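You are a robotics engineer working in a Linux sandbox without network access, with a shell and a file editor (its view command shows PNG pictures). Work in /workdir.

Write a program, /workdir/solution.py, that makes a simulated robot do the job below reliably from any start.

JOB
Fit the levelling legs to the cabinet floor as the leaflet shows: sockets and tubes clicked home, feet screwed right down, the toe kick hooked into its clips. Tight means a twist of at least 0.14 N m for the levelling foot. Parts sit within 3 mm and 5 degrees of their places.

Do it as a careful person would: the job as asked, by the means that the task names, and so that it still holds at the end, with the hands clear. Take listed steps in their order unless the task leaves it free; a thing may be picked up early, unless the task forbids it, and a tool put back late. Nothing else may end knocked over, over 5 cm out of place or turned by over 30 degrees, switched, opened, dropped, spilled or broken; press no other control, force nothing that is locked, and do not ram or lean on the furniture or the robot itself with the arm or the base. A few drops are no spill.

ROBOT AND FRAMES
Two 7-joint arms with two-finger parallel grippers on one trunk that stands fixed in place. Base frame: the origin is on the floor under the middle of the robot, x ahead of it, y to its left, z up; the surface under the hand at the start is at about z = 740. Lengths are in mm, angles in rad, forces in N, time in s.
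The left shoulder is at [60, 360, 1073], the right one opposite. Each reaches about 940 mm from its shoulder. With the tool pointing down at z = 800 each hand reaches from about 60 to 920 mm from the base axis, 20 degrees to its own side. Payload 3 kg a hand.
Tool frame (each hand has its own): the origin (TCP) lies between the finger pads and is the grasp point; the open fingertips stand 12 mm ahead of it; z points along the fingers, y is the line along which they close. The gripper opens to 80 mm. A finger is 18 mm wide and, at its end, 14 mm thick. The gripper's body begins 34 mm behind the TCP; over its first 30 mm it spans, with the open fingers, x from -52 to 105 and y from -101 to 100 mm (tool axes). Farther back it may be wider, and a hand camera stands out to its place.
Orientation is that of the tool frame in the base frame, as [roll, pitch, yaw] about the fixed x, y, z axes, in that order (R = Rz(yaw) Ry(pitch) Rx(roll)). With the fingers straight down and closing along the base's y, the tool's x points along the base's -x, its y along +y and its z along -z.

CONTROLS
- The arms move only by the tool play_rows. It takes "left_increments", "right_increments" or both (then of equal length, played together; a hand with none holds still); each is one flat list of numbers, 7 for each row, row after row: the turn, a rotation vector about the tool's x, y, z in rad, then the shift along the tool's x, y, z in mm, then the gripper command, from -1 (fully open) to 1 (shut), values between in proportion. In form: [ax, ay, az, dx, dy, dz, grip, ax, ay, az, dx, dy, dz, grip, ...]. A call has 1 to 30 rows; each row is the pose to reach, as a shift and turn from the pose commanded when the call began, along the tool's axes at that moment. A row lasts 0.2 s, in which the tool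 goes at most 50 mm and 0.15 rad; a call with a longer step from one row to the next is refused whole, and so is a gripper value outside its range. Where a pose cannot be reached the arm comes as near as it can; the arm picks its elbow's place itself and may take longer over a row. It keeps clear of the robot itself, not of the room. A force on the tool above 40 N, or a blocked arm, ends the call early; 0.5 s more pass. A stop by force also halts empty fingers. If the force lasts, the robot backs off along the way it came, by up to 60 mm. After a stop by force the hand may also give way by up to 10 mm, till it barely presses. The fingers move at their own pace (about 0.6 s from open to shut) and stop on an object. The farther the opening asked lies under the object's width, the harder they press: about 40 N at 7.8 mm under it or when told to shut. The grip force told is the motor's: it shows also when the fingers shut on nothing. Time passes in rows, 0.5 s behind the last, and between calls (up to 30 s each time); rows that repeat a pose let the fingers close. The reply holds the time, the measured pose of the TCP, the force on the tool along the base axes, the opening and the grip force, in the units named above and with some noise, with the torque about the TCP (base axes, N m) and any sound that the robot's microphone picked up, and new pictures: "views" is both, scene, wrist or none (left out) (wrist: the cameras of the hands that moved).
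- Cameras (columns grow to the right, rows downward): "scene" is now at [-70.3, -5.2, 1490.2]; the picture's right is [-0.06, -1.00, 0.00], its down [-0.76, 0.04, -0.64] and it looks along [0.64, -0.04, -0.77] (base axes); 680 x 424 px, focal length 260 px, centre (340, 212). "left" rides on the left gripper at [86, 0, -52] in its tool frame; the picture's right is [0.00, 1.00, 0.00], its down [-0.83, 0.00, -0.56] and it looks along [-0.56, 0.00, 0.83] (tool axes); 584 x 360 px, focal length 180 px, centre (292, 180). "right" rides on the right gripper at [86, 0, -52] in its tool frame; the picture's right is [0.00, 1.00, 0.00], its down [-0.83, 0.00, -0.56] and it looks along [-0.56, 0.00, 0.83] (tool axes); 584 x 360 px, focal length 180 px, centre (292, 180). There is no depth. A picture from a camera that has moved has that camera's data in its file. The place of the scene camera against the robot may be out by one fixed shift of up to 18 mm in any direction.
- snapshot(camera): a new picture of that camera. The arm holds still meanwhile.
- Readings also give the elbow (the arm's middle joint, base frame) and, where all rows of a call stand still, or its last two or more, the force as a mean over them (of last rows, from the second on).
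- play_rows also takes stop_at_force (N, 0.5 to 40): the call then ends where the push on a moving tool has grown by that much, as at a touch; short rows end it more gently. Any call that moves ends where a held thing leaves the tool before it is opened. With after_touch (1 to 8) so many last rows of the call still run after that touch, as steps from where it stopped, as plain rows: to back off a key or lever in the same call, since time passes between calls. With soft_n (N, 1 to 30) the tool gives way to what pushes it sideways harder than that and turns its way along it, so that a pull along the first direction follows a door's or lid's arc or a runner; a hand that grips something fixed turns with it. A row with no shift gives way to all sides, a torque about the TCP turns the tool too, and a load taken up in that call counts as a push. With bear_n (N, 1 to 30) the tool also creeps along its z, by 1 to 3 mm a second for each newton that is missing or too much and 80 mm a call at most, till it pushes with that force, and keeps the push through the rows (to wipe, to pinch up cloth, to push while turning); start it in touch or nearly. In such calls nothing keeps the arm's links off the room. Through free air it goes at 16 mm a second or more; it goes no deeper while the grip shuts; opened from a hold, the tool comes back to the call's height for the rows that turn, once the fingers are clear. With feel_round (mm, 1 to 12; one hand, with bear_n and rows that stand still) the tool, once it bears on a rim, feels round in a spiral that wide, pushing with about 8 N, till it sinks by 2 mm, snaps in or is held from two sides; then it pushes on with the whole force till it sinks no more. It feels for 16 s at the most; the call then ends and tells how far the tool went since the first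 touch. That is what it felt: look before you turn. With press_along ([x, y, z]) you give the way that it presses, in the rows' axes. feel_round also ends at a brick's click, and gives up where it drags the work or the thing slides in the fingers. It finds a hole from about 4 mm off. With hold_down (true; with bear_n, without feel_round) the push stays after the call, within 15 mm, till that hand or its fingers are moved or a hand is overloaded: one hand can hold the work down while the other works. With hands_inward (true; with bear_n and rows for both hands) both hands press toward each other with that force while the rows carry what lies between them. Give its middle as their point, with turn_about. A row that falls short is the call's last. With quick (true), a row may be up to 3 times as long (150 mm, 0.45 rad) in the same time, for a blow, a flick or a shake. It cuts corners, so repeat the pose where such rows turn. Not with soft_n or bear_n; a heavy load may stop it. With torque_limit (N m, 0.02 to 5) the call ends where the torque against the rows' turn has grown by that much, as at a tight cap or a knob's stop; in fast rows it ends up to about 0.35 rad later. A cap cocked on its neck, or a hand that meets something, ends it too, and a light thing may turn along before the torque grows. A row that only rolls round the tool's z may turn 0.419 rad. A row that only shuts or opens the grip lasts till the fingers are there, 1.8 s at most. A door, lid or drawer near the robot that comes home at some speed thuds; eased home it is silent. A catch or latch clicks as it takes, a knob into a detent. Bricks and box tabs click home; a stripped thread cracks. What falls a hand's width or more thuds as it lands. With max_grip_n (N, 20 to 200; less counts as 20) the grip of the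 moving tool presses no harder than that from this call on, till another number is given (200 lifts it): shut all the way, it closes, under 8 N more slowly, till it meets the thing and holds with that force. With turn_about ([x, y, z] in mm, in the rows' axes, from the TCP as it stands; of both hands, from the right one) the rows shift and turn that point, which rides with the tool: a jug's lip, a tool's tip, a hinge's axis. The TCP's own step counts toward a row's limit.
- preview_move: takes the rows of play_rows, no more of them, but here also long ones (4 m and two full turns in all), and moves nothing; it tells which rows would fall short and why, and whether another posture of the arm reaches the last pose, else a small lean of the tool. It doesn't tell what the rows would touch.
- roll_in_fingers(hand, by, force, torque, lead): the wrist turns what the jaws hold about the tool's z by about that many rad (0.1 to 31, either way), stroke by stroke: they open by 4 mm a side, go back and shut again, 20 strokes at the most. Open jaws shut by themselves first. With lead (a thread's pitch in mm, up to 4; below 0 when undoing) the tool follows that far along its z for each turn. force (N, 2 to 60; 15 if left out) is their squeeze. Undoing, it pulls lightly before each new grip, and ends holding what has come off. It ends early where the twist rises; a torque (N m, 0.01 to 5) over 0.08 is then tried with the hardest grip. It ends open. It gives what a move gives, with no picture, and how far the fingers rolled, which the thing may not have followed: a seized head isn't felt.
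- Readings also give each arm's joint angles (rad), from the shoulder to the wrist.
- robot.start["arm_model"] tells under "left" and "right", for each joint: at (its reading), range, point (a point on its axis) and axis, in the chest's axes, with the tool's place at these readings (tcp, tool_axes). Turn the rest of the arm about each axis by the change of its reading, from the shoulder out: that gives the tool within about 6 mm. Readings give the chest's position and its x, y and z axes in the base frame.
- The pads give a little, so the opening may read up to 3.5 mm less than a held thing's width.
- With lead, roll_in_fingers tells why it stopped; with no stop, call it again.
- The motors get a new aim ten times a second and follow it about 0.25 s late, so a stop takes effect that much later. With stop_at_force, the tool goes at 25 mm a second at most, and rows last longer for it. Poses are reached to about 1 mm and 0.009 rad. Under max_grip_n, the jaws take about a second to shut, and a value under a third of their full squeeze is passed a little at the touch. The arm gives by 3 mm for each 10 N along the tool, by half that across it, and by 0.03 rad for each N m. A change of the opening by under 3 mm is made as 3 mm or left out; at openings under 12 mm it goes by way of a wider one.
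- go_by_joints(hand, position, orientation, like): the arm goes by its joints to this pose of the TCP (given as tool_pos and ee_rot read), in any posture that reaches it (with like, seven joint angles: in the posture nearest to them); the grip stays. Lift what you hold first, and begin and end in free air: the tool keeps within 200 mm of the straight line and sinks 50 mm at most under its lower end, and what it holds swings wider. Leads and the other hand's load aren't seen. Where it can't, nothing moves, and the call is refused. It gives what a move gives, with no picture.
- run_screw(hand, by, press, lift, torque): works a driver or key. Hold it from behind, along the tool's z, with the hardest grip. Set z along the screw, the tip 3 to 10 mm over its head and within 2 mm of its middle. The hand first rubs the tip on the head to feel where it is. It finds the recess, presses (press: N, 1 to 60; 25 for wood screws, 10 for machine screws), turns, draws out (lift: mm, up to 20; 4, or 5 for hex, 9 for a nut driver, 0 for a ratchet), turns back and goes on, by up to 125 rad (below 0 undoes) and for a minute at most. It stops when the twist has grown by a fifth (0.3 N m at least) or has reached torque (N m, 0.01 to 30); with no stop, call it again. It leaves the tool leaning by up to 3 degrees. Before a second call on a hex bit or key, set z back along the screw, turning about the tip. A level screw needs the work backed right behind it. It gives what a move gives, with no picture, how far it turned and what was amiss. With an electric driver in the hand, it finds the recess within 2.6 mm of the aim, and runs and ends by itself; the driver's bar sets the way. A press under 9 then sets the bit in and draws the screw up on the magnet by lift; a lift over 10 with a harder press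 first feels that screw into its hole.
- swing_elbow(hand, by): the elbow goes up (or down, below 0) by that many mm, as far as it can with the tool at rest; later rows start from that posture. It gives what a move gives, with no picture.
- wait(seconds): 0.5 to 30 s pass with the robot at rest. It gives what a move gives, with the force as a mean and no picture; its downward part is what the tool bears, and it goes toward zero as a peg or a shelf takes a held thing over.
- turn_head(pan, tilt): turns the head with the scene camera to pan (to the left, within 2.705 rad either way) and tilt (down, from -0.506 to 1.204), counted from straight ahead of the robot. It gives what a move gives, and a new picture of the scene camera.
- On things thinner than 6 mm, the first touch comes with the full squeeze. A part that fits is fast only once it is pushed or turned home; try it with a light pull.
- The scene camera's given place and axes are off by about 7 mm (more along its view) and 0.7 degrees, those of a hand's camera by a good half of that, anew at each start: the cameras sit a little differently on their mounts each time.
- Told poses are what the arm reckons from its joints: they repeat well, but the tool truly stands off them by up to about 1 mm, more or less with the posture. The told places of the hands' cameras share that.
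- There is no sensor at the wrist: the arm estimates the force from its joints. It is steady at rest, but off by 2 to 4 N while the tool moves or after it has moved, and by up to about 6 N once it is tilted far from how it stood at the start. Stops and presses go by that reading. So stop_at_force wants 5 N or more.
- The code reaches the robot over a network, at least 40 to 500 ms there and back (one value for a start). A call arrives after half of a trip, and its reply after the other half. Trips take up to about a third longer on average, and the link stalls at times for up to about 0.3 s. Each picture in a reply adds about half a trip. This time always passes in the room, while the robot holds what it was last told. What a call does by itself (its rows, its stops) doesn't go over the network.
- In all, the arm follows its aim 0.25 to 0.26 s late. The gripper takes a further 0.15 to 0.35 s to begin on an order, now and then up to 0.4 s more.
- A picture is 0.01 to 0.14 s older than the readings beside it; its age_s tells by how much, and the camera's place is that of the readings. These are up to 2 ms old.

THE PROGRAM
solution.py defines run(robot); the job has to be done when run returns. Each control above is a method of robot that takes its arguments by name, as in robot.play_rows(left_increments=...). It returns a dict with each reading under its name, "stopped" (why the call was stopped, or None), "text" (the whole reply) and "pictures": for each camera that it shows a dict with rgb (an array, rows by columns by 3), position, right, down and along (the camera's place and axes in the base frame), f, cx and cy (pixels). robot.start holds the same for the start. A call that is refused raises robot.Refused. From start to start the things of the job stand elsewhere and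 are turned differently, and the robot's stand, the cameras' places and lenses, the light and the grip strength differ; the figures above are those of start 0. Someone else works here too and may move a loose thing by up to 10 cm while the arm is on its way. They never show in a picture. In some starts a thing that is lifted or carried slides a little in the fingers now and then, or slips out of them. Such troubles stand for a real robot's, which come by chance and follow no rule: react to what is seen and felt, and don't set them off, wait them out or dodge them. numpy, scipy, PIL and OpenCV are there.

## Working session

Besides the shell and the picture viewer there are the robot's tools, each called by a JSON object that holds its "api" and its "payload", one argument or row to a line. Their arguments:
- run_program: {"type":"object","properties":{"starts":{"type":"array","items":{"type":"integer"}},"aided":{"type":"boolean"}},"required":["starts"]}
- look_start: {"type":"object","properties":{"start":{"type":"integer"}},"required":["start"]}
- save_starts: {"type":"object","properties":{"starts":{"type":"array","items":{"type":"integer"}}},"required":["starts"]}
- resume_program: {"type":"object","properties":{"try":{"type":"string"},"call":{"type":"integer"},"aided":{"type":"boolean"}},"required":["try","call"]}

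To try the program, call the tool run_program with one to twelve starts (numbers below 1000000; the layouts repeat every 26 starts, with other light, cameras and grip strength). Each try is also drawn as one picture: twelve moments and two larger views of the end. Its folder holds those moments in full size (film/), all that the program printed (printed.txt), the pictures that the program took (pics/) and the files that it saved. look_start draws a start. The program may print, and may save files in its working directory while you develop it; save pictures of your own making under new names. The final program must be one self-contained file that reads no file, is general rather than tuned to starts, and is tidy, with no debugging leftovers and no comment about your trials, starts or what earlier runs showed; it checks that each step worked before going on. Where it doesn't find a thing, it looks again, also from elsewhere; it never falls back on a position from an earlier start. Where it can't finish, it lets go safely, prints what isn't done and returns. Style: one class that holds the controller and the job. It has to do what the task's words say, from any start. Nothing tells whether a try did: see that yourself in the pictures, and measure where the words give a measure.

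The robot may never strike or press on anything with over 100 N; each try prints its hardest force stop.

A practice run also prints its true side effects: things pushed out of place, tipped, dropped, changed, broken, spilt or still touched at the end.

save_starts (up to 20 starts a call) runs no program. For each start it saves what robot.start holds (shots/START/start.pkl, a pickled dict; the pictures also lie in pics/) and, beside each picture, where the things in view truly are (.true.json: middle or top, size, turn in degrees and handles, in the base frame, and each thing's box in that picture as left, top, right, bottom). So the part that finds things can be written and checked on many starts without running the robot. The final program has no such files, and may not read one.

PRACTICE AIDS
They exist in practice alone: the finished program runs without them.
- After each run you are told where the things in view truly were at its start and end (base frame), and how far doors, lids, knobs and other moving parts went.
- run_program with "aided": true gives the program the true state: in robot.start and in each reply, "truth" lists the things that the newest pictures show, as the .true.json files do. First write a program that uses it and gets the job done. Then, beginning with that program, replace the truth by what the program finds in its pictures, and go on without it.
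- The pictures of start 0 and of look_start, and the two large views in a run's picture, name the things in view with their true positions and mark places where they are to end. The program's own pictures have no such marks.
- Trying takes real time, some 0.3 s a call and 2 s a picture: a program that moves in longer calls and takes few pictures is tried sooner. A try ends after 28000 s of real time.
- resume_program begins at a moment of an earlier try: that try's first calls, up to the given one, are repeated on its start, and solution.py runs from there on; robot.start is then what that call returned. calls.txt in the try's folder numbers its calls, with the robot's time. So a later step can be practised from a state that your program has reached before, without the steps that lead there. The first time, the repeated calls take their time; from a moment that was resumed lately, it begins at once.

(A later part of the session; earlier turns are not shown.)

```bash
cd /workdir && sed -n 325,344p src/a_head.py; sed -n 1,30p src/b_vision.py; cat src/c_motion.py
```

```text
    return found


def rough_grips(kind, placed):
    """Pinches of any sort on a part as it lies, for one that is too hemmed in for a proper grip."""
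    inside = grid(*[np.arange(-42, 43, 2)] * 3)
    inside, found = inside[distance(bulk(kind), inside) < 0], []
    yaws = heading(placed[:3, 0 if kind == 'clip' else 2]) + np.arange(24) * np.pi / 12
    for yaw, pitch in product(yaws, np.radians(range(-40, 41, 10))):
        middle = np.linalg.inv(placed) @ pose(apply(placed, inside.mean(0)), tool_axes(yaw, pitch))
        points = apply(np.linalg.inv(middle), inside)
        for ahead, higher in product((-12, -6, 0, 6, 12), (4, 7, 10, 13)):
            shift = tool_axes(yaw, pitch).T @ (ahead * turn(UP, yaw)[:, 0] + higher * UP)
            x, y, z = (points - shift).T
            swept, padded = y[(abs(x) < 11) & (z < 14)], y[(abs(x) < 7) & (abs(z - 1) < 8)]
            if len(padded) > 300 and np.ptp(swept) - np.ptp(padded) < 4 and np.ptp(swept) < 69:
                tool = middle @ pose(shift + [0, (swept.min() + swept.max()) / 2, 0])
                found.append(Record(tool=tool, width=4.0 * round(np.ptp(swept) / 4 + 0.8), rough=True,
                                    cost=1000 / len(padded) + abs(x.mean()) / 4))
    return found


# ---------------------------------------------------------------------------- pictures

def project(view, points):
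    seen = (points - view.place) @ view.axes
    return seen[..., :2] / np.maximum(seen[..., 2:], 1.0) * view.f + view.centre


def sample(image, pixels):
    """Bilinear samples, from 0 to 1, of an image of bytes at an array of pixel positions; zero outside it."""
    flat = pixels.reshape(-1, 2).astype(np.float32)
    padded = np.concatenate([flat, np.zeros((-len(flat) % 512 or 512, 2), np.float32)])
    values = cv2.remap(image, padded.reshape(-1, 512, 2), None, cv2.INTER_LINEAR) / np.float32(255)
    return values.reshape((-1,) + image.shape[2:])[:len(flat)].reshape(pixels.shape[:-1] + image.shape[2:])


def as_bytes(values):
    return np.round(255 * np.clip(values, 0, 1)).astype(np.uint8)


def ramp(values, zero, one):
    return np.clip((values - zero) / (one - zero), 0, 1)


def cover(view, blocks, grow=0):
    """The pixels that convex blocks cover, as a mask of bytes."""
    mask = np.zeros(view.raw.shape[:2], np.uint8)
    for block in blocks:
        hull = cv2.convexHull(np.round(project(view, block) * 8).astype(np.int32))


class LegFitter:
    """The controller and the job."""

    def __init__(self, robot):
        self.robot = robot
        self.state = robot.start
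        self.arms = robot.start['arm_model']
        self.chest = pose(robot.start['chest position'], squared(robot.start['chest axes']))
        self.offset = {hand: np.zeros(3) for hand in HANDS}
        self.mount = {hand: np.zeros(6) for hand in HANDS}
        self.white = {hand: np.full(3, 128.0) for hand in HANDS}
        self.opening = {hand: 80.0 for hand in HANDS}
        self.held = {hand: None for hand in HANDS}
        self.parked = set()
        self.panel = self.kick = self.leaflet = None
        self.fixtures, self.loose, self.fitted = [], [], []
        self.failed_grasps, self.doubted = [], []
        self.surveys = self.snaps = 0

    # ------------------------------------------------------------------------ kinematics

    def measured(self, hand):
        axes = Rotation.from_euler('xyz', self.state[hand + '_ee_rot']).as_matrix()
        return pose(self.state[hand + '_tool_pos'] + self.offset[hand], axes)

    def joints(self, hand):
        return np.array(self.state[hand + '_joint angles'], float)

    def shoulder(self, hand):
        return apply(self.chest, self.arms[hand]['point'][0])

    def forward(self, hand, angles):
        """Tool poses, joint places and joint axes for rows of joint angles."""
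        arm = self.arms[hand]
        axes = np.tile(self.chest[:3, :3], (len(angles), 1, 1))
        origin = np.tile(self.chest[:3, 3] + self.offset[hand], (len(angles), 1))
        places, lines = [], []
        for i in range(7):
            point, (x, y, z) = np.array(arm['point'][i]), unit(arm['axis'][i])
            cross = np.array([[0, -z, y], [z, 0, -x], [-y, x, 0]])
            change = (angles[:, i] - arm['at'][i])[:, None, None]
            places.append(axes @ point + origin)
            lines.append(axes @ [x, y, z])
            axes = axes @ (np.eye(3) + np.sin(change) * cross + (1 - np.cos(change)) * (cross @ cross))
            origin = places[-1] - axes @ point
        tools = np.tile(np.eye(4), (len(angles), 1, 1))
        tools[:, :3, :3] = axes @ squared(arm['tool_axes'])
        tools[:, :3, 3] = axes @ np.array(arm['tcp']) + origin
        return tools, np.stack(places, 1), np.stack(lines, 1)

    @staticmethod
    def errors(tools, goals):
        spin = rotvec(goals[:, :3, :3] @ tools[:, :3, :3].transpose(0, 2, 1))
        return np.hstack([(goals[:, :3, 3] - tools[:, :3, 3]) / 300, spin])

    def inverse(self, hand, goals, seeds=None):
        """Joint angles for the poses, and the strain of each posture (infinite out of reach).

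        Without seeds the posture is an easy one with the elbow up; with seeds it is the
        nearest to them, as the arm itself would take it.
        """
        low, high = np.array(self.arms[hand]['range']).T
        low[3] = 0.52
        angles = self.easy_postures(hand, goals) if seeds is None else seeds.copy()
        for i in range(36 if seeds is None else 14):
            tools, places, lines = self.forward(hand, angles)
            levers = np.cross(lines, tools[:, None, :3, 3] - places) / 300
            jacobian = np.concatenate([levers, lines], 2).transpose(0, 2, 1)
            drift = np.zeros_like(angles)
            if seeds is None and i < 28:
                drift = np.clip(low + 0.55 - angles, 0, None) - np.clip(angles - high + 0.55, 0, None)
                drift[:, 3] = 0
                drift = 0.5 * drift - 0.08 * angles * [0, 0, 1, 0, 0.5, 0, 0]
            wanted = self.errors(tools, goals)[..., None] - jacobian @ drift[..., None]
            normal = jacobian @ jacobian.transpose(0, 2, 1) + 4e-4 * np.eye(6)
            step = (jacobian.transpose(0, 2, 1) @ np.linalg.solve(normal, wanted))[..., 0] + drift
            step *= np.minimum(1, 0.4 / (abs(step).max(1, keepdims=True) + 1e-9))
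            angles = np.clip(angles + step, low + 0.03, high - 0.03)
        tools, places, _ = self.forward(hand, angles)
        missed = np.linalg.norm(self.errors(tools, goals), axis=1) > 0.003
        room = np.minimum(angles - low, high - angles)
        strain = (np.clip(0.5 - room, 0, None) ** 2).sum(1) * 12 + 0.25 * angles[:, 2] ** 2 + 0.1 * angles[:, 4] ** 2
        odd = (abs(angles[:, [0, 2]]).max(1) > 1.7) | (angles[:, 1] < -0.7)
        cramped = self.clearance(places[:, 5:], self.fixtures, 85) < 85
        cramped |= np.linalg.norm(places[:, 4] - self.shoulder(OTHER[hand]), axis=1) < 300
        return angles, np.where(missed | odd | cramped, np.inf, strain)

    def easy_postures(self, hand, goals):
        """Elbow-up postures that face the poses, with the last joint turned to suit them."""
        arm = self.arms[hand]
        reach = goals[:, :3, 3] - 200 * goals[:, :3, 2] - self.shoulder(hand)
        angles = np.tile([0.0, 0.45, 0.0, 1.95, 0.0, 0.75, 0.0], (len(goals), 1))
        angles[:, 0] = np.arctan2(reach[:, 1], reach[:, 0]) * np.sign(arm['axis'][0][2])
        tools, _, lines = self.forward(hand, angles)
        left = tools[:, :3, :3].transpose(0, 2, 1) @ goals[:, :3, :3]
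        twist = np.arctan2(left[:, 1, 0] - left[:, 0, 1], left[:, 0, 0] + left[:, 1, 1])
        twist *= np.sign((lines[:, 6] * tools[:, :3, 2]).sum(1))
        middle = np.mean(arm['range'][6])
        angles[:, 6] = np.clip((twist - middle + np.pi) % (2 * np.pi) - np.pi + middle, *arm['range'][6])
        return angles

    # ------------------------------------------------------------------------ room

    def things(self, *without):
        return [thing for thing in self.fixtures + self.loose + self.fitted
                if all(thing is not other for other in without)]

    @staticmethod
    def clearance(clouds, things, most=25.0):
        """For each cloud of points its distance from the things and the bench, up to a limit."""
        low, high, rows = clouds.min(1), clouds.max(1), np.swapaxes(clouds, 1, 2)
        gaps = np.minimum(2.5 * (low[:, 2] - BENCH_Z), most).astype(float)
        for thing in things:
            box = apply(thing.pose, bulk_corners(thing.kind)).astype(np.float32)
            first, last = box.min(0) - most, box.max(0) + most
            near = np.flatnonzero((high > first).all(1) & (low < last).all(1) & (gaps > 0))
            if not len(near):
                continue
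            cloud, point = np.nonzero(((rows[near] > first[:, None]) & (rows[near] < last[:, None])).all(1))
            points = apply(np.linalg.inv(thing.pose), clouds[near[cloud], point])
            np.minimum.at(gaps, near[cloud], distance(bulk(thing.kind), points))
        return gaps

    def load_points(self, hand):
        """Points over the hand and what it holds, in the tool's frame."""
        load = self.held[hand]
        if load is None:
            return hand_points(self.opening[hand])
        return np.vstack([hand_points(load.width), apply(load.within, skin_of(load.part.kind))])

    @staticmethod
    def raised(tools, points):
        """The tool poses lifted till the points pass over everything on the bench."""
        lowest = carried(tools, points)[..., 2].min(1)
        return shifted(tools, np.outer(np.clip(CLEAR_Z - lowest, 0, None), UP))

    # ------------------------------------------------------------------------ moving

    def play(self, hand, steps, **options):
        """Play rows: poses relative to the commanded one, in the tool's axes; false if they were stopped."""
        grip = 1 - self.opening[hand] / 40
        rows = [float(x) for step in steps for x in (*rotvec(step[:3, :3]), *step[:3, 3], grip)]
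        reply = self.robot.play_rows(**{hand + '_increments': rows}, views='none', **options)
        self.snaps += 'snap' in reply['text']
        self.state = self.robot.wait(seconds=1) if 'left the tool' in (reply['stopped'] or '') else reply
        return not reply['stopped']

    def trace(self, hand, tools, **options):
        return self.play(hand, np.linalg.inv(self.measured(hand)) @ tools, **options)

    def glide(self, hand, goal, stride=20.0, **options):
        """Go straight to a pose; false if the move was stopped."""
        way = np.linalg.inv(self.measured(hand)) @ goal
        spin = rotvec(way[:3, :3])
        count = int(np.clip(max(np.linalg.norm(way[:3, 3]) / stride, np.linalg.norm(spin) / 0.1) + 1, 1, 30))
        shares = np.arange(1, count + 1) / count
        return self.play(hand, [pose(way[:3, 3] * s, turn(spin, s)) for s in shares], **options)

    def lift(self, hand, by, stride, **options):
        return self.glide(hand, shifted(self.measured(hand), by * UP), stride, **options)

    def reach(self, hand, goal):
        """Go warily to a pose in free air and take out what error remains; false if it is not reached."""
        for _ in range(3):
            free = self.glide(hand, goal, 10, stop_at_force=12)
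            miss = apart(self.measured(hand), goal)[0]
            if not free or not 1 < miss < 8:
                break
        return miss < 2.5

    def set_opening(self, hand, width):
        self.opening[hand] = float(min(width, 80))
        self.play(hand, [np.eye(4)] * 5)

    def swing(self, hand, angles):
        """Go by the joints to a posture, or by rows the same way if that is refused; false if it is not reached."""
        tools = self.forward(hand, np.linspace(self.joints(hand), angles, 61))[0]
        place, euler = tools[-1, :3, 3] - self.offset[hand], Rotation.from_matrix(tools[-1, :3, :3]).as_euler('xyz')
        try:
            self.state = self.robot.go_by_joints(hand=hand, position=place.tolist(), orientation=euler.tolist(),
                                                 like=angles.tolist())
        except self.robot.Refused:
            for leg in np.split(tools[1:], 4):
                if not self.trace(hand, leg) or apart(self.measured(hand), leg[-1])[0] > 12:
                    return False
        return apart(self.measured(hand), tools[-1])[0] < 12

    def route(self, hand, start, goal, depth=3):
        """Postures that lead clear of everything from one posture to another, or none."""
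        postures = np.linspace(start, goal, 17)
        tools, joints, _ = self.forward(hand, postures)
        places = tools[:, :3, 3]
        gaps = self.clearance(carried(tools, self.load_points(hand)), self.things())
        gaps = np.minimum(gaps, self.clearance(joints[:, 5:], self.fixtures, 100) - 75)
        stray = np.linalg.norm(places - np.linspace(places[0], places[-1], 17), axis=1).max()
        sinks = min(places[0, 2], places[-1, 2]) - places[:, 2].min()
        if stray < 110 and sinks < 30 and gaps.min() >= min(20, gaps[0] - 2, gaps[-1] - 2):
            return [goal]
        for detour in ([0, 0, 25], [-70, 0, 60], [-150, 0, 100]) if depth else ():
            middle = pose((places[0] + places[-1]) / 2 + detour, tools[8, :3, :3])
            angles, strain = self.inverse(hand, middle[None], postures[8:9])
            first = np.isfinite(strain[0]) and self.route(hand, start, angles[0], depth - 1)
            second = first and self.route(hand, angles[0], goal, depth - 1)
            if second:
                return first + second
        return None

    def travel(self, hand, angles):
        """Carry the hand over the bench to a posture, with the other arm out of the way."""
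        if hand in self.parked:
            self.park(OTHER[hand])
        self.parked.discard(hand)
        return self.follow(hand, angles)

    def follow(self, hand, angles):
        postures = self.route(hand, self.joints(hand), angles)
        return bool(postures) and all(self.swing(hand, posture) for posture in postures)

    def rise(self, hand):
        """Lift the hand straight up till it and its load pass over everything on the bench."""
        goal = self.raised(self.measured(hand)[None], self.load_points(hand))[0]
        return apart(goal, self.measured(hand))[0] < 3 or self.glide(hand, goal, 25)

    def park(self, hand):
        if hand not in self.parked:
            self.rise(hand)
            place = self.shoulder(hand) * [1, 1, 0] + [270, 260 * SIDE[hand], 1010]
            angles = self.inverse(hand, pose(place, tool_axes(0.4 * SIDE[hand]))[None])[0][0]
            if self.follow(hand, angles):
                self.parked.add(hand)
```

```bash
cd /workdir && sed -n 1,280p src/e_job.py
```

```text
    # ------------------------------------------------------------------------ planning

    def legs_with(self, kind):
        return [part.leg for part in self.fitted if part.kind == kind]

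    def open_legs(self, kind):
        """The legs that are ready for a kind of part and still lack it; clips go on the front ones."""
        ready = {'socket': range(4), 'tube': self.legs_with('socket')}.get(kind, self.legs_with('tube'))
        return [leg for leg in ready if leg not in self.legs_with(kind) and (kind != 'clip' or HOLES[leg, 0] < 0)]

    def seat(self, leg, height, yaw=np.pi):
        return self.panel.pose @ pose(HOLES[leg] + height * UP, turn(UP, yaw))

    def kick_seat(self, height):
        return self.panel.pose @ pose(KICK_SEAT + height * UP, turn(UP, -np.pi / 2))

    def postures(self, hand, tools, points):
        """For tool poses reached from behind and above: the postures on top, and the strain of the way."""
        backs = tools @ pose(-BACK_OFF * UP)
        tops = self.raised(backs, points)
        low, strain = self.inverse(hand, tools)
        middle, more = self.inverse(hand, backs, low)
        angles, most = self.inverse(hand, tops, middle)
        cramped = self.clearance(carried(tops, points), self.fixtures) < 15
        return angles, np.where(cramped, np.inf, np.maximum(strain, np.maximum(more, most)))

    def best_fit(self, hand, kind, within):
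        """The easiest leg and turn at which a hand can fit a part that it holds so, or none."""
        yaws = [np.pi] if kind == 'clip' else np.arange(16) * np.pi / 8
        points, ways = np.vstack([hand_points(60.0), apply(within, skin_of(kind))]), []
        for leg in self.open_legs(kind):
            tools = np.array([self.seat(leg, SHAPES[kind].home, yaw) for yaw in yaws]) @ np.linalg.inv(within)
            others, loose = ([thing for thing in group if thing.leg != leg] for group in (self.things(), self.loose))
            gaps = [self.clearance(carried(tools @ pose(-back * UP), hand_points(60.0)), others)
                    for back in (0, BACK_OFF)]
            gaps = np.min([*gaps, self.clearance(carried(tools, points), loose)], 0)
            ways += [(leg, yaw, tool, gap) for yaw, tool, gap in zip(yaws, tools, gaps) if gap > 5]
        if not ways:
            return None
        legs, yaws, tools, gaps = map(np.array, zip(*ways))
        tops = self.raised(shifted(tools, (SHAPES[kind].entry - SHAPES[kind].home + LOOK_RISE) * UP), points)
        angles, strain = self.inverse(hand, tops, self.inverse(hand, tools)[0])
        strain = np.maximum(strain, self.postures(hand, tools, points)[1])
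        costs = strain + 0.5 * (1 + tools[:, 0, 0]) + (25 - gaps) / 8 + ((180 - tilt(tools)) / 40) ** 2
        k = costs.argmin()
        return Record(cost=costs[k], leg=int(legs[k]), yaw=yaws[k], angles=angles[k]) if np.isfinite(costs[k]) else None

    def best_rest(self, hand, part, grip, rest, choosy=True):
        """The easiest free place on the panel where a hand can leave a part, if choosy for a better pick; or none."""
        spots = grid(range(-110, 111, 44), range(-110, 111, 55), [0])
        spots = apply(self.panel.pose, spots[np.linalg.norm(spots[:, None] - HOLES, axis=2).min(1) > 55])
        others = self.things(part, self.panel)
        spots = spots[self.clearance(spots[:, None] + 30 * UP, others, 90) > 40]
        places = np.array([pose(spot, turn(UP, yaw)) @ rest.pose for spot in spots
                           for yaw in np.arange(12) * np.pi / 6]).reshape(-1, 4, 4)
        tools = places @ grip.tool
        points = np.vstack([hand_points(grip.width + 16), apply(np.linalg.inv(grip.tool), skin_of(part.kind))])
        gaps = np.min([self.clearance(carried(tools @ pose(-back * UP), points), others) for back in (0, BACK_OFF)], 0)
        places, tools, gaps = places[gaps > 10], tools[gaps > 10], gaps[gaps > 10]
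        if not len(places):
            return None
        angles, strain = self.postures(hand, tools, points)
        costs = strain + (25 - gaps) / 8
        if 5 < tilt(rest.pose) < 175:
            costs += 3 * ramp(places[:, 0, 3] - self.panel.pose[0, 3], 20, -110)
        for k in np.argsort(costs)[:60]:
            if np.isfinite(costs[k]) and (not choosy or self.leads_on(part, places[k], rest.picks)):
                return Record(cost=costs[k], pose=places[k], angles=angles[k])
        return None

    def leads_on(self, part, placed, picks):
        """Whether a part left at a pose is easy to take in a grip with fewer picks to come."""
        better = [grip for grip in grips(part.kind) if grip.picks < picks]
        tools = np.array([grasp.tool for grasp in self.grasps(part, placed, better) if grasp.gap > 3.9])
        return len(tools) and any(self.postures(hand, tools, hand_points(80.0))[1].min() < 2 for hand in HANDS)

    def leeway(self, part, tools, opening, most):
        """The room round the open hand on its way to each of some tool poses and up from them."""
        gaps = np.where((tilt(tools) > 114) & (abs(tools[:, 2, 1]) < 0.55), most, 0.0)
        for back, rise in ((0, 0), (18, 0), (BACK_OFF, 0), (0, 20), (0, 50), (BACK_OFF, 25), (BACK_OFF, 60)):
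            live = np.flatnonzero(gaps > 2)
            clouds = carried(shifted(tools[live] @ pose(-back * UP), rise * UP), hand_points(opening))
            gaps[live] = np.minimum(gaps[live], self.clearance(clouds, self.things(part), 12))
        return gaps

    def risk(self, part, tool, gap):
        """The cost of a grasp for being tight, slanted or like one that has failed."""
        again = sum(np.linalg.norm(tool - failed, axis=0)[:3].max() < 0.45 and apart(tool, failed)[0] < 30
                    for failed in self.failed_grasps)
        slant = ((180 - tilt(tool)) / 40) ** 2 + 6 * tool[2, 1] ** 2
        return ((12 - gap) / 3.2) ** 2 + slant + 5 * again + 3 * part.tries

    def grasps(self, part, placed, among, plays=(11, 24)):
        """The grasps of a part at a pose, in some grips and with some play in the fingers, that the room allows."""
        found = []
        for width, opening in {(grip.width, min(grip.width + play, 80)) for grip in among for play in plays}:
            choices = [(grip, frame @ grip.tool) for grip in among if grip.width == width
                       for frame in ([placed] if part.kind == 'clip' or grip.rough else spun(placed))]
            gaps = self.leeway(part, np.array([tool for _, tool in choices]), opening, (opening - width) / 2)
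            found += [Record(part=part, grip=grip, tool=tool, opening=opening, gap=gap, risk=self.risk(part, tool, gap))
                      for (grip, tool), gap in zip(choices, gaps) if gap > 2]
        return found

    def scoops(self, part):
        """Rough or narrow grasps that take a part out of a tight corner."""
        if part.kind != 'clip':
            part.pose = levelled(part.pose)
        found = self.grasps(part, part.pose, rough_grips(part.kind, part.pose), (5, 11, 20))
        for grasp in found:
            rests = rests_for(part.kind, grasp.grip.tool, grasp.grip.width)
            grasp.grip.rests = sorted(rests, key=lambda rest: abs(tilt(rest.pose) - tilt(part.pose)))[:1]
        return found + self.grasps(part, part.pose, grips(part.kind), (6,))

    def plan(self, grasps):
        """The best next pick among some grasps of a kind of part: to fit one, or to set one down better."""
        plans = []
        for hand in HANDS:
            fits, best = {}, {}
            for grasp in grasps:
                if not grasp.grip.rough and not grasp.grip.picks and id(grasp.grip) not in fits:
                    fits[id(grasp.grip)] = self.best_fit(hand, grasp.part.kind, np.linalg.inv(grasp.grip.tool))
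                fit = fits.get(id(grasp.grip))
                for rest in [None] if fit else grasp.grip.rests[:2]:
                    cost = grasp.grip.cost + grasp.risk + (rest or fit).cost
                    key = (id(grasp.part), rest and rest.picks, *np.round(grasp.tool[:3, 1:3], 2).ravel())
                    if key not in best or cost < best[key].cost:
                        best[key] = Record(**vars(grasp), cost=cost, hand=hand, rest=rest)
            if best:
                choices = list(best.values())
                angles, strain = self.postures(hand, np.array([plan.tool for plan in choices]), hand_points(80.0))
                for plan, posture, cost in zip(choices, angles, strain):
                    plan.angles, plan.cost = posture, plan.cost + cost
                plans += [plan for plan in choices if np.isfinite(plan.cost)]
        chosen, places = None, {}
        for plan in sorted(plans, key=lambda plan: plan.cost):
            if chosen and plan.cost > chosen.cost - 1:
                break
            if plan.rest:
                key = (plan.hand, id(plan.rest))
                if key not in places:
                    places[key] = self.best_rest(plan.hand, plan.part, plan.grip, plan.rest)
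                plan.place = places[key]
                plan.cost += plan.place.cost if plan.place else np.inf
            if np.isfinite(plan.cost) and (chosen is None or plan.cost < chosen.cost):
                chosen = plan
        return chosen

    def next_plan(self, parts):
        """The best next pick among some parts of a kind, by a proper grip unless that is risky."""
        plans = [self.plan([grasp for part in parts for grasp in self.grasps(part, part.pose, grips(part.kind))])]
        if plans[0] is None or plans[0].risk > 8:
            plans.append(self.plan([grasp for part in parts for grasp in self.scoops(part)]))
        return min(filter(None, plans), key=lambda plan: plan.cost, default=None)

    # ------------------------------------------------------------------------ handling

    def width(self, hand):
        return self.state[hand + '_width']

    def check_hold(self, hand):
        if abs(self.width(hand) - self.held[hand].width) > 7:
            raise Lost

    def height(self, hand):
        """How high over the foot of its seat the held part is."""
        load = self.held[hand]
        return (self.measured(hand) @ load.within)[2, 3] - load.seat[2, 3]

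    def pick(self, plan):
        """Take a part as planned, after checking it from close by; false if the plan no longer suits."""
        hand, part, planned = plan.hand, plan.part, plan.part.pose
        if not self.travel(hand, plan.angles):
            self.failed_grasps.append(plan.tool)
            return False
        self.set_opening(hand, plan.opening)
        views = [self.look(hand)]
        if not self.undisturbed(views[0]):
            raise Lost(*views)
        arrived = self.glide(hand, plan.tool @ pose(-BACK_OFF * UP))
        views.append(self.look(hand))
        if not self.confirm(part, views) or not self.undisturbed(views[1]):
            self.failed_grasps.append(plan.tool)
            raise Lost(views[1])
        tool = part.pose @ np.linalg.inv(planned) @ plan.tool
        gap = self.clearance(apply(tool, hand_points(plan.opening))[None], self.things(part))[0]
        moved, turned = apart(planned, part.pose)
        if moved > 12 or turned > 10 or gap < 1.5 or not arrived or not self.reach(hand, tool @ pose(-22 * UP)):
            self.failed_grasps += [plan.tool] * int(moved < 2)
            self.rise(hand)
            return False
        if not self.glide(hand, tool, 6, stop_at_force=9):
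            self.failed_grasps.append(plan.tool)
            self.withdraw(hand)
            raise Lost
        self.set_opening(hand, 0)
        self.loose = [thing for thing in self.loose if thing is not part]
        self.fixtures = [thing for thing in self.fixtures if thing is not part]
        self.held[hand] = Record(part=part, width=plan.grip.width, within=np.linalg.inv(plan.grip.tool),
                                 down=-tool[2, :3])
        if plan.grip.rough and self.width(hand) > 8:
            self.held[hand].width = float(round(self.width(hand)))
        if abs(self.width(hand) - self.held[hand].width) > 6:
            self.failed_grasps.append(plan.tool)
            self.let_go(hand)
            raise Lost
        self.draw_up(hand, 25)
        self.rise(hand)
        return True

    def draw_up(self, hand, by):
        """Lift the held part warily, and let it go if it is caught."""
        free = self.lift(hand, by, 5, stop_at_force=10)
        self.check_hold(hand)
        if not free:
            self.let_go(hand)
            raise Lost

    def withdraw(self, hand):
        """Draw the open hand back along its fingers, then up."""
        self.glide(hand, self.measured(hand) @ pose(-BACK_OFF * UP), 12)
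        self.rise(hand)

    def unload(self, hand):
        """Ease off a push till the hand barely presses."""
        for _ in range(4):
            force = self.state[hand + '_ft_force'][2]
            if force < 4:
                return
            self.lift(hand, 0.36 * force, 4)

    def let_go(self, hand):
        width, self.held[hand] = max(self.held[hand].width, self.width(hand)), None
        self.set_opening(hand, round(width) + 16)
        self.withdraw(hand)

    def carry(self, hand, angles):
        """Carry the held part to a posture; false if that is not reached."""
        self.check_hold(hand)
        arrived = self.travel(hand, angles)
        self.check_hold(hand)
        return arrived

    def hover(self, hand, placed):
        """Carry the held part to above a pose; false if that is not reached."""
        tool = placed @ np.linalg.inv(self.held[hand].within)
        angles, strain = self.postures(hand, tool[None], self.load_points(hand))
        return np.isfinite(strain[0]) and self.carry(hand, angles[0])

    def set_down(self, hand, place):
        """Lower the held part to a place till it stands there, and let it go; false if the place is not reached."""
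        load = self.held[hand]
        if not self.carry(hand, place.angles):
            return False
        self.look_in_hand(hand)
        goal = place.pose @ np.linalg.inv(load.within)
        if not self.reach(hand, shifted(goal, 30 * UP)):
            self.rise(hand)
            return False
        for _ in range(3):
            self.glide(hand, shifted(goal, -7 * UP), 1.5, stop_at_force=6)
            self.check_hold(hand)
            self.unload(hand)
            if self.measured(hand)[2, 3] < goal[2, 3] + 4:
                break
        load.part.pose, load.part.views, load.part.seen_from, load.part.leg = place.pose, [], [], None
        self.loose.append(load.part)
        self.let_go(hand)
        return True

    def put_aside(self, hand):
        """Put the toe kick back in its holder, or another held part on the panel in the best rest there is."""
        load = self.held[hand]
        self.rise(hand)
        grip = Record(tool=np.linalg.inv(load.within), width=load.width)
        if load.part is self.kick:
            holder = next(thing.pose for thing in self.fixtures if thing.kind == 'holder')
            if self.hover(hand, holder):
                self.look_in_hand(hand)
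                self.slide_in(hand, shifted(holder, -SHAPES['kick'].home * UP))
```

```bash
cd /workdir && sed -n 280,560p src/e_job.py; cat hook.py
```

```text
                self.slide_in(hand, shifted(holder, -SHAPES['kick'].home * UP))
        else:
            places = (self.best_rest(hand, load.part, grip, rest, choosy) for choosy in (True, False)
                      for rest in rests_for(load.part.kind, grip.tool, grip.width))
            if any(place and self.set_down(hand, place) for place in places):
                return
        self.lift(hand, BENCH_Z + 15 - self.measured(hand)[2, 3], 5, stop_at_force=6)
        self.leave(hand)
        raise Lost

    def bear(self, hand, force, rows, **options):
        """Push down with a force."""
        down = (self.measured(hand)[:3, :3].T @ -UP).tolist()
        self.play(hand, [np.eye(4)] * rows, bear_n=force, press_along=down, **options)
        self.check_hold(hand)

    def sink(self, hand):
        """Let the held part down under a light push till it goes no farther."""
        for _ in range(8):
            before = self.height(hand)
            self.bear(hand, 8, 10)
            deep = self.height(hand) < SHAPES[self.held[hand].part.kind].rest + 2
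            if before - self.height(hand) < 1 or (deep and self.state[hand + '_ft_force'][2] > 6):
                return

    def slide_in(self, hand, seat):
        """Slide the held part lightly into a seat, given as a pose at its foot; false if it will not go."""
        load = self.held[hand]
        load.seat, load.snaps, shape = seat, self.snaps, SHAPES[load.part.kind]
        above = shifted(seat, (shape.entry + 6) * UP) @ np.linalg.inv(load.within)
        for aside in (0, 4, -4):
            if self.reach(hand, shifted(above, aside * np.cross(above[:3, 1], UP))):
                self.sink(hand)
            elif self.snaps == load.snaps:
                return False
            if self.height(hand) > shape.entry - 6 and self.snaps == load.snaps:
                self.bear(hand, 10, 8, feel_round=4)
                self.sink(hand)
            if self.height(hand) < shape.rest + 5.5 or self.snaps > load.snaps:
                return True
            self.unload(hand)
            self.draw_up(hand, above[2, 3] - self.measured(hand)[2, 3])
        return False

    def fit(self, hand):
        """Fit the held part to a leg, or else set it down for another try."""
        load = self.held[hand]
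        kind = load.part.kind
        finish = {'clip': self.leave, 'foot': self.screw_down}.get(kind, self.click_home)
        for _ in range(2):
            fit = self.best_fit(hand, kind, load.within)
            view = fit and self.carry(hand, fit.angles) and self.look_in_hand(hand)
            if not view or tilt(load.part.pose) > 20:
                break
            self.track_panel(view, load.part)
            load.leg = fit.leg
            if self.slide_in(hand, self.seat(fit.leg, 0, fit.yaw)) and finish(hand):
                self.fitted.append(thing_at(kind, self.seat(fit.leg, SHAPES[kind].home), fit.leg))
                return
            if self.held[hand] is None:
                raise Lost
            self.rise(hand)
        self.put_aside(hand)

    def click_home(self, hand):
        """Push the held part harder and harder till it is heard to snap in."""
        load = self.held[hand]
        for force in (16, 22, 27, 30, 30):
            self.bear(hand, force, 8)
            if self.snaps > load.snaps:
                return self.leave(hand)
        self.unload(hand)
        self.draw_up(hand, 25)
        load.part.vote = 0.0
        return False

    def leave(self, hand):
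        self.unload(hand)
        self.let_go(hand)
        return True

    def roll(self, hand, by, torque):
        """Turn a foot on its thread and let it go; gives the angle rolled and whether it came up tight."""
        rolled, sign, stopped = 0.0, float(np.sign(by)), ''
        while rolled < abs(by) - 0.5 and 'torque' not in stopped and self.width(hand) > 55:
            self.state = self.robot.roll_in_fingers(hand=hand, by=sign * min(abs(by) - rolled, 22),
                                                    lead=sign * THREAD_PITCH, torque=torque)
            rolled, stopped = rolled + max(abs(self.state['fingers rolled']), 1), self.state['stopped'] or ''
        self.set_opening(hand, 74)
        return rolled, 'torque' in stopped

    def screw_down(self, hand):
        """Turn the foot in from the middle of its tube till it is tight; if it binds early, start it anew."""
        self.unload(hand)
        load, self.held[hand] = self.held[hand], None
        self.set_opening(hand, 62)
        for _ in range(2):
            axes = tool_axes(heading(-self.measured(hand)[:3, 0]))
            self.reach(hand, pose(self.seat(load.leg, SHAPES['foot'].rest + 13)[:3, 3], axes))
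            rolled, tight = self.roll(hand, 2.4 * THREAD_ANGLE, TIGHT)
            if not tight or rolled > 0.8 * THREAD_ANGLE:
                self.withdraw(hand)
                return tight
            self.roll(hand, -rolled - 3, 2 * TIGHT)
        raise Unfinished('a foot binds before it is down, and the toe kick is not fitted')

    def skew_of(self, clip):
        """Look at a fitted clip and give the angle by which its pocket is off the front."""
        hand = 'left' if clip.pose[1, 3] > self.panel.pose[1, 3] else 'right'
        views = [self.look_over(hand, apply(clip.pose, POCKET), yaw, pitch, 200) for yaw, pitch in ((0, 0), (0.5, 0.2))]
        views = [screened(view, [part for part in self.fitted if part.kind == 'foot']) for view in views if view]
        starts = [self.seat(clip.leg, SHAPES['clip'].home, np.pi + skew) for skew in np.arange(-3, 4) * 0.25]
        clip.pose, share = max((fit_outline(views, 'clip', start, [0.3] * 3 + [0.002, 0.002, 0.3], (5, 3, 2, 2))
                                for start in starts), key=lambda entry: entry[1])
        if share < 0.25:
            raise Unfinished('a clip does not show on its tube')
        return heading(self.panel.pose[:3, :3].T @ -clip.pose[:3, 0])

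    def nudge(self, hands, tool, opening, width, *shifts):
        """Close the fingers of the handiest of some hands on a fitted part, make some shifts and let go."""
        ways = [(hand, *self.postures(hand, tool[None], hand_points(opening))) for hand in hands]
        hand, angles, strain = min(ways, key=lambda way: way[2][0])
        if np.isfinite(strain[0]) and self.travel(hand, angles[0]):
            self.set_opening(hand, opening)
            if self.reach(hand, tool @ pose(-BACK_OFF * UP)) and self.reach(hand, tool):
                self.set_opening(hand, width)
                start = self.measured(hand)
                for shift in shifts:
                    self.glide(hand, shifted(start, shift), 1, stop_at_force=15)
                self.set_opening(hand, opening)
            self.withdraw(hand)

    def square_clips(self):
        """Check the fitted clips, and turn a skew pocket to the front by closing the fingers on it."""
        for clip in [part for part in self.fitted if part.kind == 'clip']:
            for _ in range(3):
                if abs(self.skew_of(clip)) < 0.05:
                    break
                front = self.seat(clip.leg, SHAPES['clip'].home)
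                axes = tool_axes(heading(-front[:3, 0]), np.radians(30))
                self.nudge(HANDS, pose(apply(front, POCKET), axes) @ pose(-5 * UP), 80, 28)

    def hang_kick(self):
        """Take the toe kick by its top edge and lower its hooks into the clips, or else put it back."""
        if self.kick is None:
            raise Lost
        ends = np.array([self.kick.pose, self.kick_seat(SHAPES['kick'].home)])
        ways = [(hand, hold, *self.postures(hand, ends @ hold, hand_points(40.0)))
                for hand, hold in product(HANDS, KICK_HOLDS)]
        hand, hold, angles, strain = min(ways, key=lambda way: way[3].max())
        grip = Record(tool=hold, width=12.0, rough=False)
        plan = Record(hand=hand, part=self.kick, tool=self.kick.pose @ hold, grip=grip, opening=40.0, angles=angles[0])
        if not np.isfinite(strain.max()) or not self.pick(plan):
            raise Lost
        for _ in range(3):
            if self.hover(hand, ends[0]):
                self.look_in_hand(hand)
            before = shifted(self.kick_seat(SHAPES['kick'].entry + 6), [-8, 0, 0])
            if (self.hover(hand, before) and self.reach(hand, before @ np.linalg.inv(self.held[hand].within))
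                    and self.slide_in(hand, self.kick_seat(0))):
                self.bear(hand, 16, 8)
                self.kick.pose = ends[1]
                self.fitted.append(self.kick)
                self.leave(hand)
                self.centre_kick(hand, ends[1] @ hold)
                return
            self.rise(hand)
        self.put_aside(hand)

    def kick_error(self, hand, pitch):
        """How far the hung toe kick is from its place, along its own axes; none if it does not show."""
        target = self.kick_seat(70)[:3, 3]
        view = self.look_over(hand, target, 0, pitch) or self.look_over(OTHER[hand], target, 0, pitch)
        if view is None:
            return None
        self.track_panel(view)
        home = self.kick_seat(SHAPES['kick'].home)
        placed = best_shift([view], 'kick', home, np.outer(np.arange(-12, 13), home[:3, 0]), 2)[0]
        placed, share = fit_outline([view], 'kick', placed, [3, 2, 1, 0.01, 0.01, 0.01], (5, 4, 3, 2))
        return (np.linalg.inv(home) @ placed)[:3, 3] if share > 0.25 else None

    def centre_kick(self, hand, tool):
        """Slide the toe kick, by the hold that hung it, flush with the panel's sides and to the middle of its clips.

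        If it has dragged the clips round, it is first slid a little too far, which turns them back.
        """
        for attempt, allowed in enumerate((1.0, 1.2, 1.5, 2.0, 2.5)):
            error = self.kick_error(hand, 0.05 * attempt)
            if error is None:
                continue
            along, across, high = error
            if np.hypot(along, across) < allowed and abs(high) < 2.5:
                return
            beyond = HOOK_PLAY * np.sign(along) * (abs(along) > HOOK_PLAY)
            shifts = -np.array([[along + beyond, across, 0], [along, across, 0]]) @ self.kick.pose[:3, :3].T
            self.nudge([hand], tool, 40, 0, *shifts)
            tool = shifted(tool, shifts[-1])
        raise Unfinished('the toe kick was not seen to sit right in its clips')

    # ------------------------------------------------------------------------ the job

    def advance(self, kind):
        """Make one pick that brings a part of a kind nearer to being fitted."""
        parts = [part for part in self.loose if part.kind == kind]
        parts = [part for part in parts if part.leg is not None] or parts
        for part in parts if kind == 'tube' else ():
            self.look_into(part)
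        plan = self.next_plan(parts)
        if plan is None:
            raise Lost
        if not self.pick(plan):
            plan.part.tries += 1
        elif plan.rest is None:
            self.fit(plan.hand)
        elif not self.set_down(plan.hand, plan.place):
            self.put_aside(plan.hand)

    def fit_all(self, kind, count):
        """Fit every part of a kind, finding the parts anew whenever one is not where it was."""
        for _ in range(4 + 8 * count):
            if len(self.legs_with(kind)) == count:
                return
            try:
                self.hang_kick() if kind == 'kick' else self.advance(kind)
            except Lost as lost:
                self.free_hands()
                self.survey(*lost.args)
                if self.surveys > MOST_SURVEYS or all(thing.kind != kind for thing in self.loose + self.fixtures):
                    break
        done = len(self.legs_with(kind))
        if done < count:
            raise Unfinished(f'{done} of {count} {kind} parts are fitted, and none of the later steps is done')

    def free_hands(self):
        """Set down whatever is still in the fingers, and lift the open hands clear."""
        for hand in [hand for hand in HANDS if hand not in self.parked]:
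            self.unload(hand)
            while self.held[hand] and self.width(hand) > 5:
                self.held[hand].width = float(round(self.width(hand)))
                with suppress(Lost):
                    self.put_aside(hand)
            self.held[hand] = None
            self.rise(hand)
            self.set_opening(hand, 80)

    def survey_bench(self):
        for hand in HANDS:
            self.park(hand)
        views = [view for hand in HANDS[::-1] for view in self.calibrate(hand)]
        views = [self.develop(view) for view in views]
        self.find_fixtures(views)
        self.find_kick(views)
        self.find_parts(views)
        if self.missing():
            self.survey(*views)

    def work(self):
        try:
            self.survey_bench()
            for kind, count in NEEDED.items():
                self.fit_all(kind, count)
                self.square_clips()
            self.fit_all('kick', 1)
        except (Unfinished, self.robot.Refused) as reason:
            print('Not done:', reason)
            self.free_hands()
        for hand in HANDS:
            self.park(hand)


def run(robot):
    LegFitter(robot).work()


# ======================================================================== development hook
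import pickle, time, traceback, base64, zlib
np.set_printoptions(precision=1, suppress=True, linewidth=200)
RESUME = None
_LOG = open('log.txt', 'w'); _print = print
def print(*a, **k):
    k.setdefault('file', _LOG); k['flush'] = True; _print(*a, **k)
    if a and str(a[0]).startswith(('Not done', 'calls')): _print(*a)
class Spy:
    def __init__(s, r):
        s.r = r; s.start = r.start; s.Refused = r.Refused; s.n = 0; s.t = 0; s.h = 'left'; s.truth = None; s.trace = open('trace.txt', 'w')
    def __getattr__(s, name):
        f = getattr(s.r, name)
        def g(**kw):
            try: rep = f(**kw); s.n += 1
            except s.r.Refused as e:
                print('   REFUSED', s.n, name, str(e)[:200]); raise
            s.t = rep.get('time', s.t)
            if name == 'snapshot': s.truth = rep.get('truth')
            else:
                h = kw.get('hand') or ('left' if 'left_increments' in kw else 'right' if 'right_increments' in kw else getattr(s, 'h', 'left')); s.h = h
                extra = [l for l in rep['text'].split('\n') if l and not l.startswith(('left_', 'right_', 'chest', 'head', 'time', 'left joints', 'right joints', 'stops so'))]
                opt = {k: v for k, v in kw.items() if k in ('bear_n', 'feel_round', 'stop_at_force', 'by', 'torque')}
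                inc = kw.get(h + '_increments')
                line = '%d %.0fs %s %s %s %s -> %s F%s w%.1f %s' % (s.n, s.t, name, h[0], opt or '', '%dx%s' % (len(inc) // 7, np.array(inc[-4:])) if inc else '', rep[h + '_tool_pos'], rep[h + '_ft_force'], rep[h + '_width'], extra or '')
                print(line, file=s.trace, flush=True)
                if (rep['stopped'] and (not opt or 'limit' in rep['stopped'])) or any(w in rep['text'] for w in ('thud', 'crack', 'fell short', 'short of')): print('   !!', line[:420])
            return rep
        return g
VIEWS = []
def _err(S, kind, placed):
    T = [t for t in (S.robot.truth or []) if t['name'].endswith(kind if kind != 'kick' else 'board')]
    if not T: return ''
    c = apply(placed, [10.3, 0, 0]) if kind == 'clip' else apply(placed, [0, 5, 0]) if kind == 'kick' else placed[:3, 3]
    t = min(T, key=lambda t: np.linalg.norm(c - t['centre']))
    e = 'err%s dt%.0f' % (c - t['centre'], tilt(placed) - t['tilt'])
    if kind == 'clip': e += ' dyaw%.0f' % ((np.degrees(heading(placed[:3, 0])) - t['yaw'] + 270) % 360 - 180)
    return e
def _wrap(name, after=None, before=None):
    if not hasattr(LegFitter, name): return
    f = getattr(LegFitter, name)
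    def g(S, *a, **k):
        if before: before(S, *a)
        t0 = time.process_time()
        try: r = f(S, *a, **k)
        except Lost:
            print('  [%d] %s LOST' % (S.robot.n, name)); raise
        if after:
            m = after(S, r, *a)
            if m is not None:
                m = '  [%d %.0fs] %s %s' % (S.robot.n, S.robot.t, name.replace('next_', ''), m); print(m, flush=True); print(m, file=S.robot.trace, flush=True)
        return r
    setattr(LegFitter, name, g)
_VF = open('views.pkl', 'wb')
def _flush():
    while VIEWS: pickle.dump(VIEWS.pop(0), _VF); _VF.flush()
def _keep(S, v, hand):
    _flush()
    VIEWS.append(dict(n=S.robot.n, hand=hand, told=v.told, f=v.f, centre=v.centre, tool=v.tool, width=v.width, offset=S.offset[hand].copy(),
                      jpg=cv2.imencode('.png', v.raw)[1], truth=S.robot.truth))
def _dump(S, *a):
    keep = [(t, t.views) for t in S.things() + [S.kick] if hasattr(t, 'views')]
    for t, _ in keep: t.views = []
    pickle.dump({k: v for k, v in vars(S).items() if k != 'robot'}, open('state_%04d.pkl' % S.robot.n, 'wb'))
    for t, v in keep: t.views = v
def _pl(S, p, *a):
    if p is None: return 'NONE'
    return '%s %s at%s t%d lean%d gap%d cost%.0f -> %s' % (p.hand + ' ROUGH' * p.grip.rough, p.part.kind, p.part.pose[:3, 3].round(), tilt(p.part.pose), 180 - tilt(p.tool), p.gap, p.cost,
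        'rest t%d lean%d at%s' % (tilt(p.rest.pose), 180 - tilt(p.place.pose @ p.grip.tool), p.place.pose[:2, 3].round()) if p.rest else 'fit')
_wrap('look', lambda S, v, hand: _keep(S, v, hand))
_wrap('next_plan', _pl, _dump)
_wrap('hang_kick', lambda S, r: str(r), _dump)
_wrap('find_parts', lambda S, r, v: ' '.join('%s%d' % (p.kind[0], tilt(p.pose)) + ('v%.0f' % p.vote if p.kind == 'tube' else '') + ('L%d' % p.leg if p.leg is not None else '') for p in S.loose) + ' fitted%d' % len(S.fitted), _dump)
_wrap('calibrate', lambda S, r, h: '%s off%s mount%s panel%s' % (h, S.offset[h], S.mount[h] * [1, 1, 1, 1e3, 1e3, 1e3], S.panel.pose[:3, 3]))
_wrap('confirm', lambda S, r, p, v: '%s %s t%d v%.1f %s' % (r, p.kind, tilt(p.pose), getattr(p, 'vote', 0), _err(S, p.kind, p.pose)))
_wrap('undisturbed', lambda S, r, v: None if r else 'False')
_wrap('pick', lambda S, r, p: None if r else 'False')
_wrap('travel', lambda S, r, *a: None if r else 'False')
_wrap('reach', lambda S, r, *a: None if r else 'False')
def _ih(S, r, h):
    L = S.held[h]
    m = getattr(S, '_w0', np.eye(4)); d = apart(m, L.within)
    VIEWS[-1].update(kind=L.part.kind, nominal=m, found=L.within)
    if r is None: return 'None w%.1f' % S.state[h + '_width']
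    return 'moved%s %.1fdeg w%.1f %s' % (L.within[:3, 3] - m[:3, 3], d[1], S.state[h + '_width'], _err(S, L.part.kind, L.part.pose))
_wrap('look_in_hand', _ih, lambda S, h: setattr(S, '_w0', S.held[h].within))
_wrap('slide_in', lambda S, r, h, f: '%s h%.1f off%s' % (r, S.height(h), (S.measured(h) @ S.held[h].within)[:2, 3] - f[:2, 3]))
_wrap('skew_of', lambda S, r, c: '%.1fdeg %s' % (np.degrees(r), _err(S, 'clip', c.pose)))
_wrap('set_down', lambda S, r, *a: None if r else 'False')
_wrap('draw_up', None)
for _n in ('click_home', 'screw_down', 'put_aside', 'free_hands'): _wrap(_n, lambda S, r, *a: str(r))
def run(robot):
    spy = Spy(robot)
    if RESUME:
        S = LegFitter.__new__(LegFitter); vars(S).update(pickle.loads(zlib.decompress(base64.b64decode(RESUME[1])))); S.robot = spy; spy.n = RESUME[0]; vars(S).setdefault('doubted', []); [vars(t).setdefault('leg', None) for t in S.things()]
        LegFitter.survey_bench = lambda S: None
    else: S = LegFitter(spy)
    try: S.work()
    except Exception: traceback.print_exc(file=_LOG); _print(traceback.format_exc()[-400:])
    _dump(S); _flush()
    print('calls', spy.n, 'rss', __import__('resource').getrusage(0).ru_maxrss // 1024, 'time %.0f' % spy.t, 'cpu %.0f' % time.process_time())
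_wrap('kick_error', lambda S, r, *a: str(r))
```

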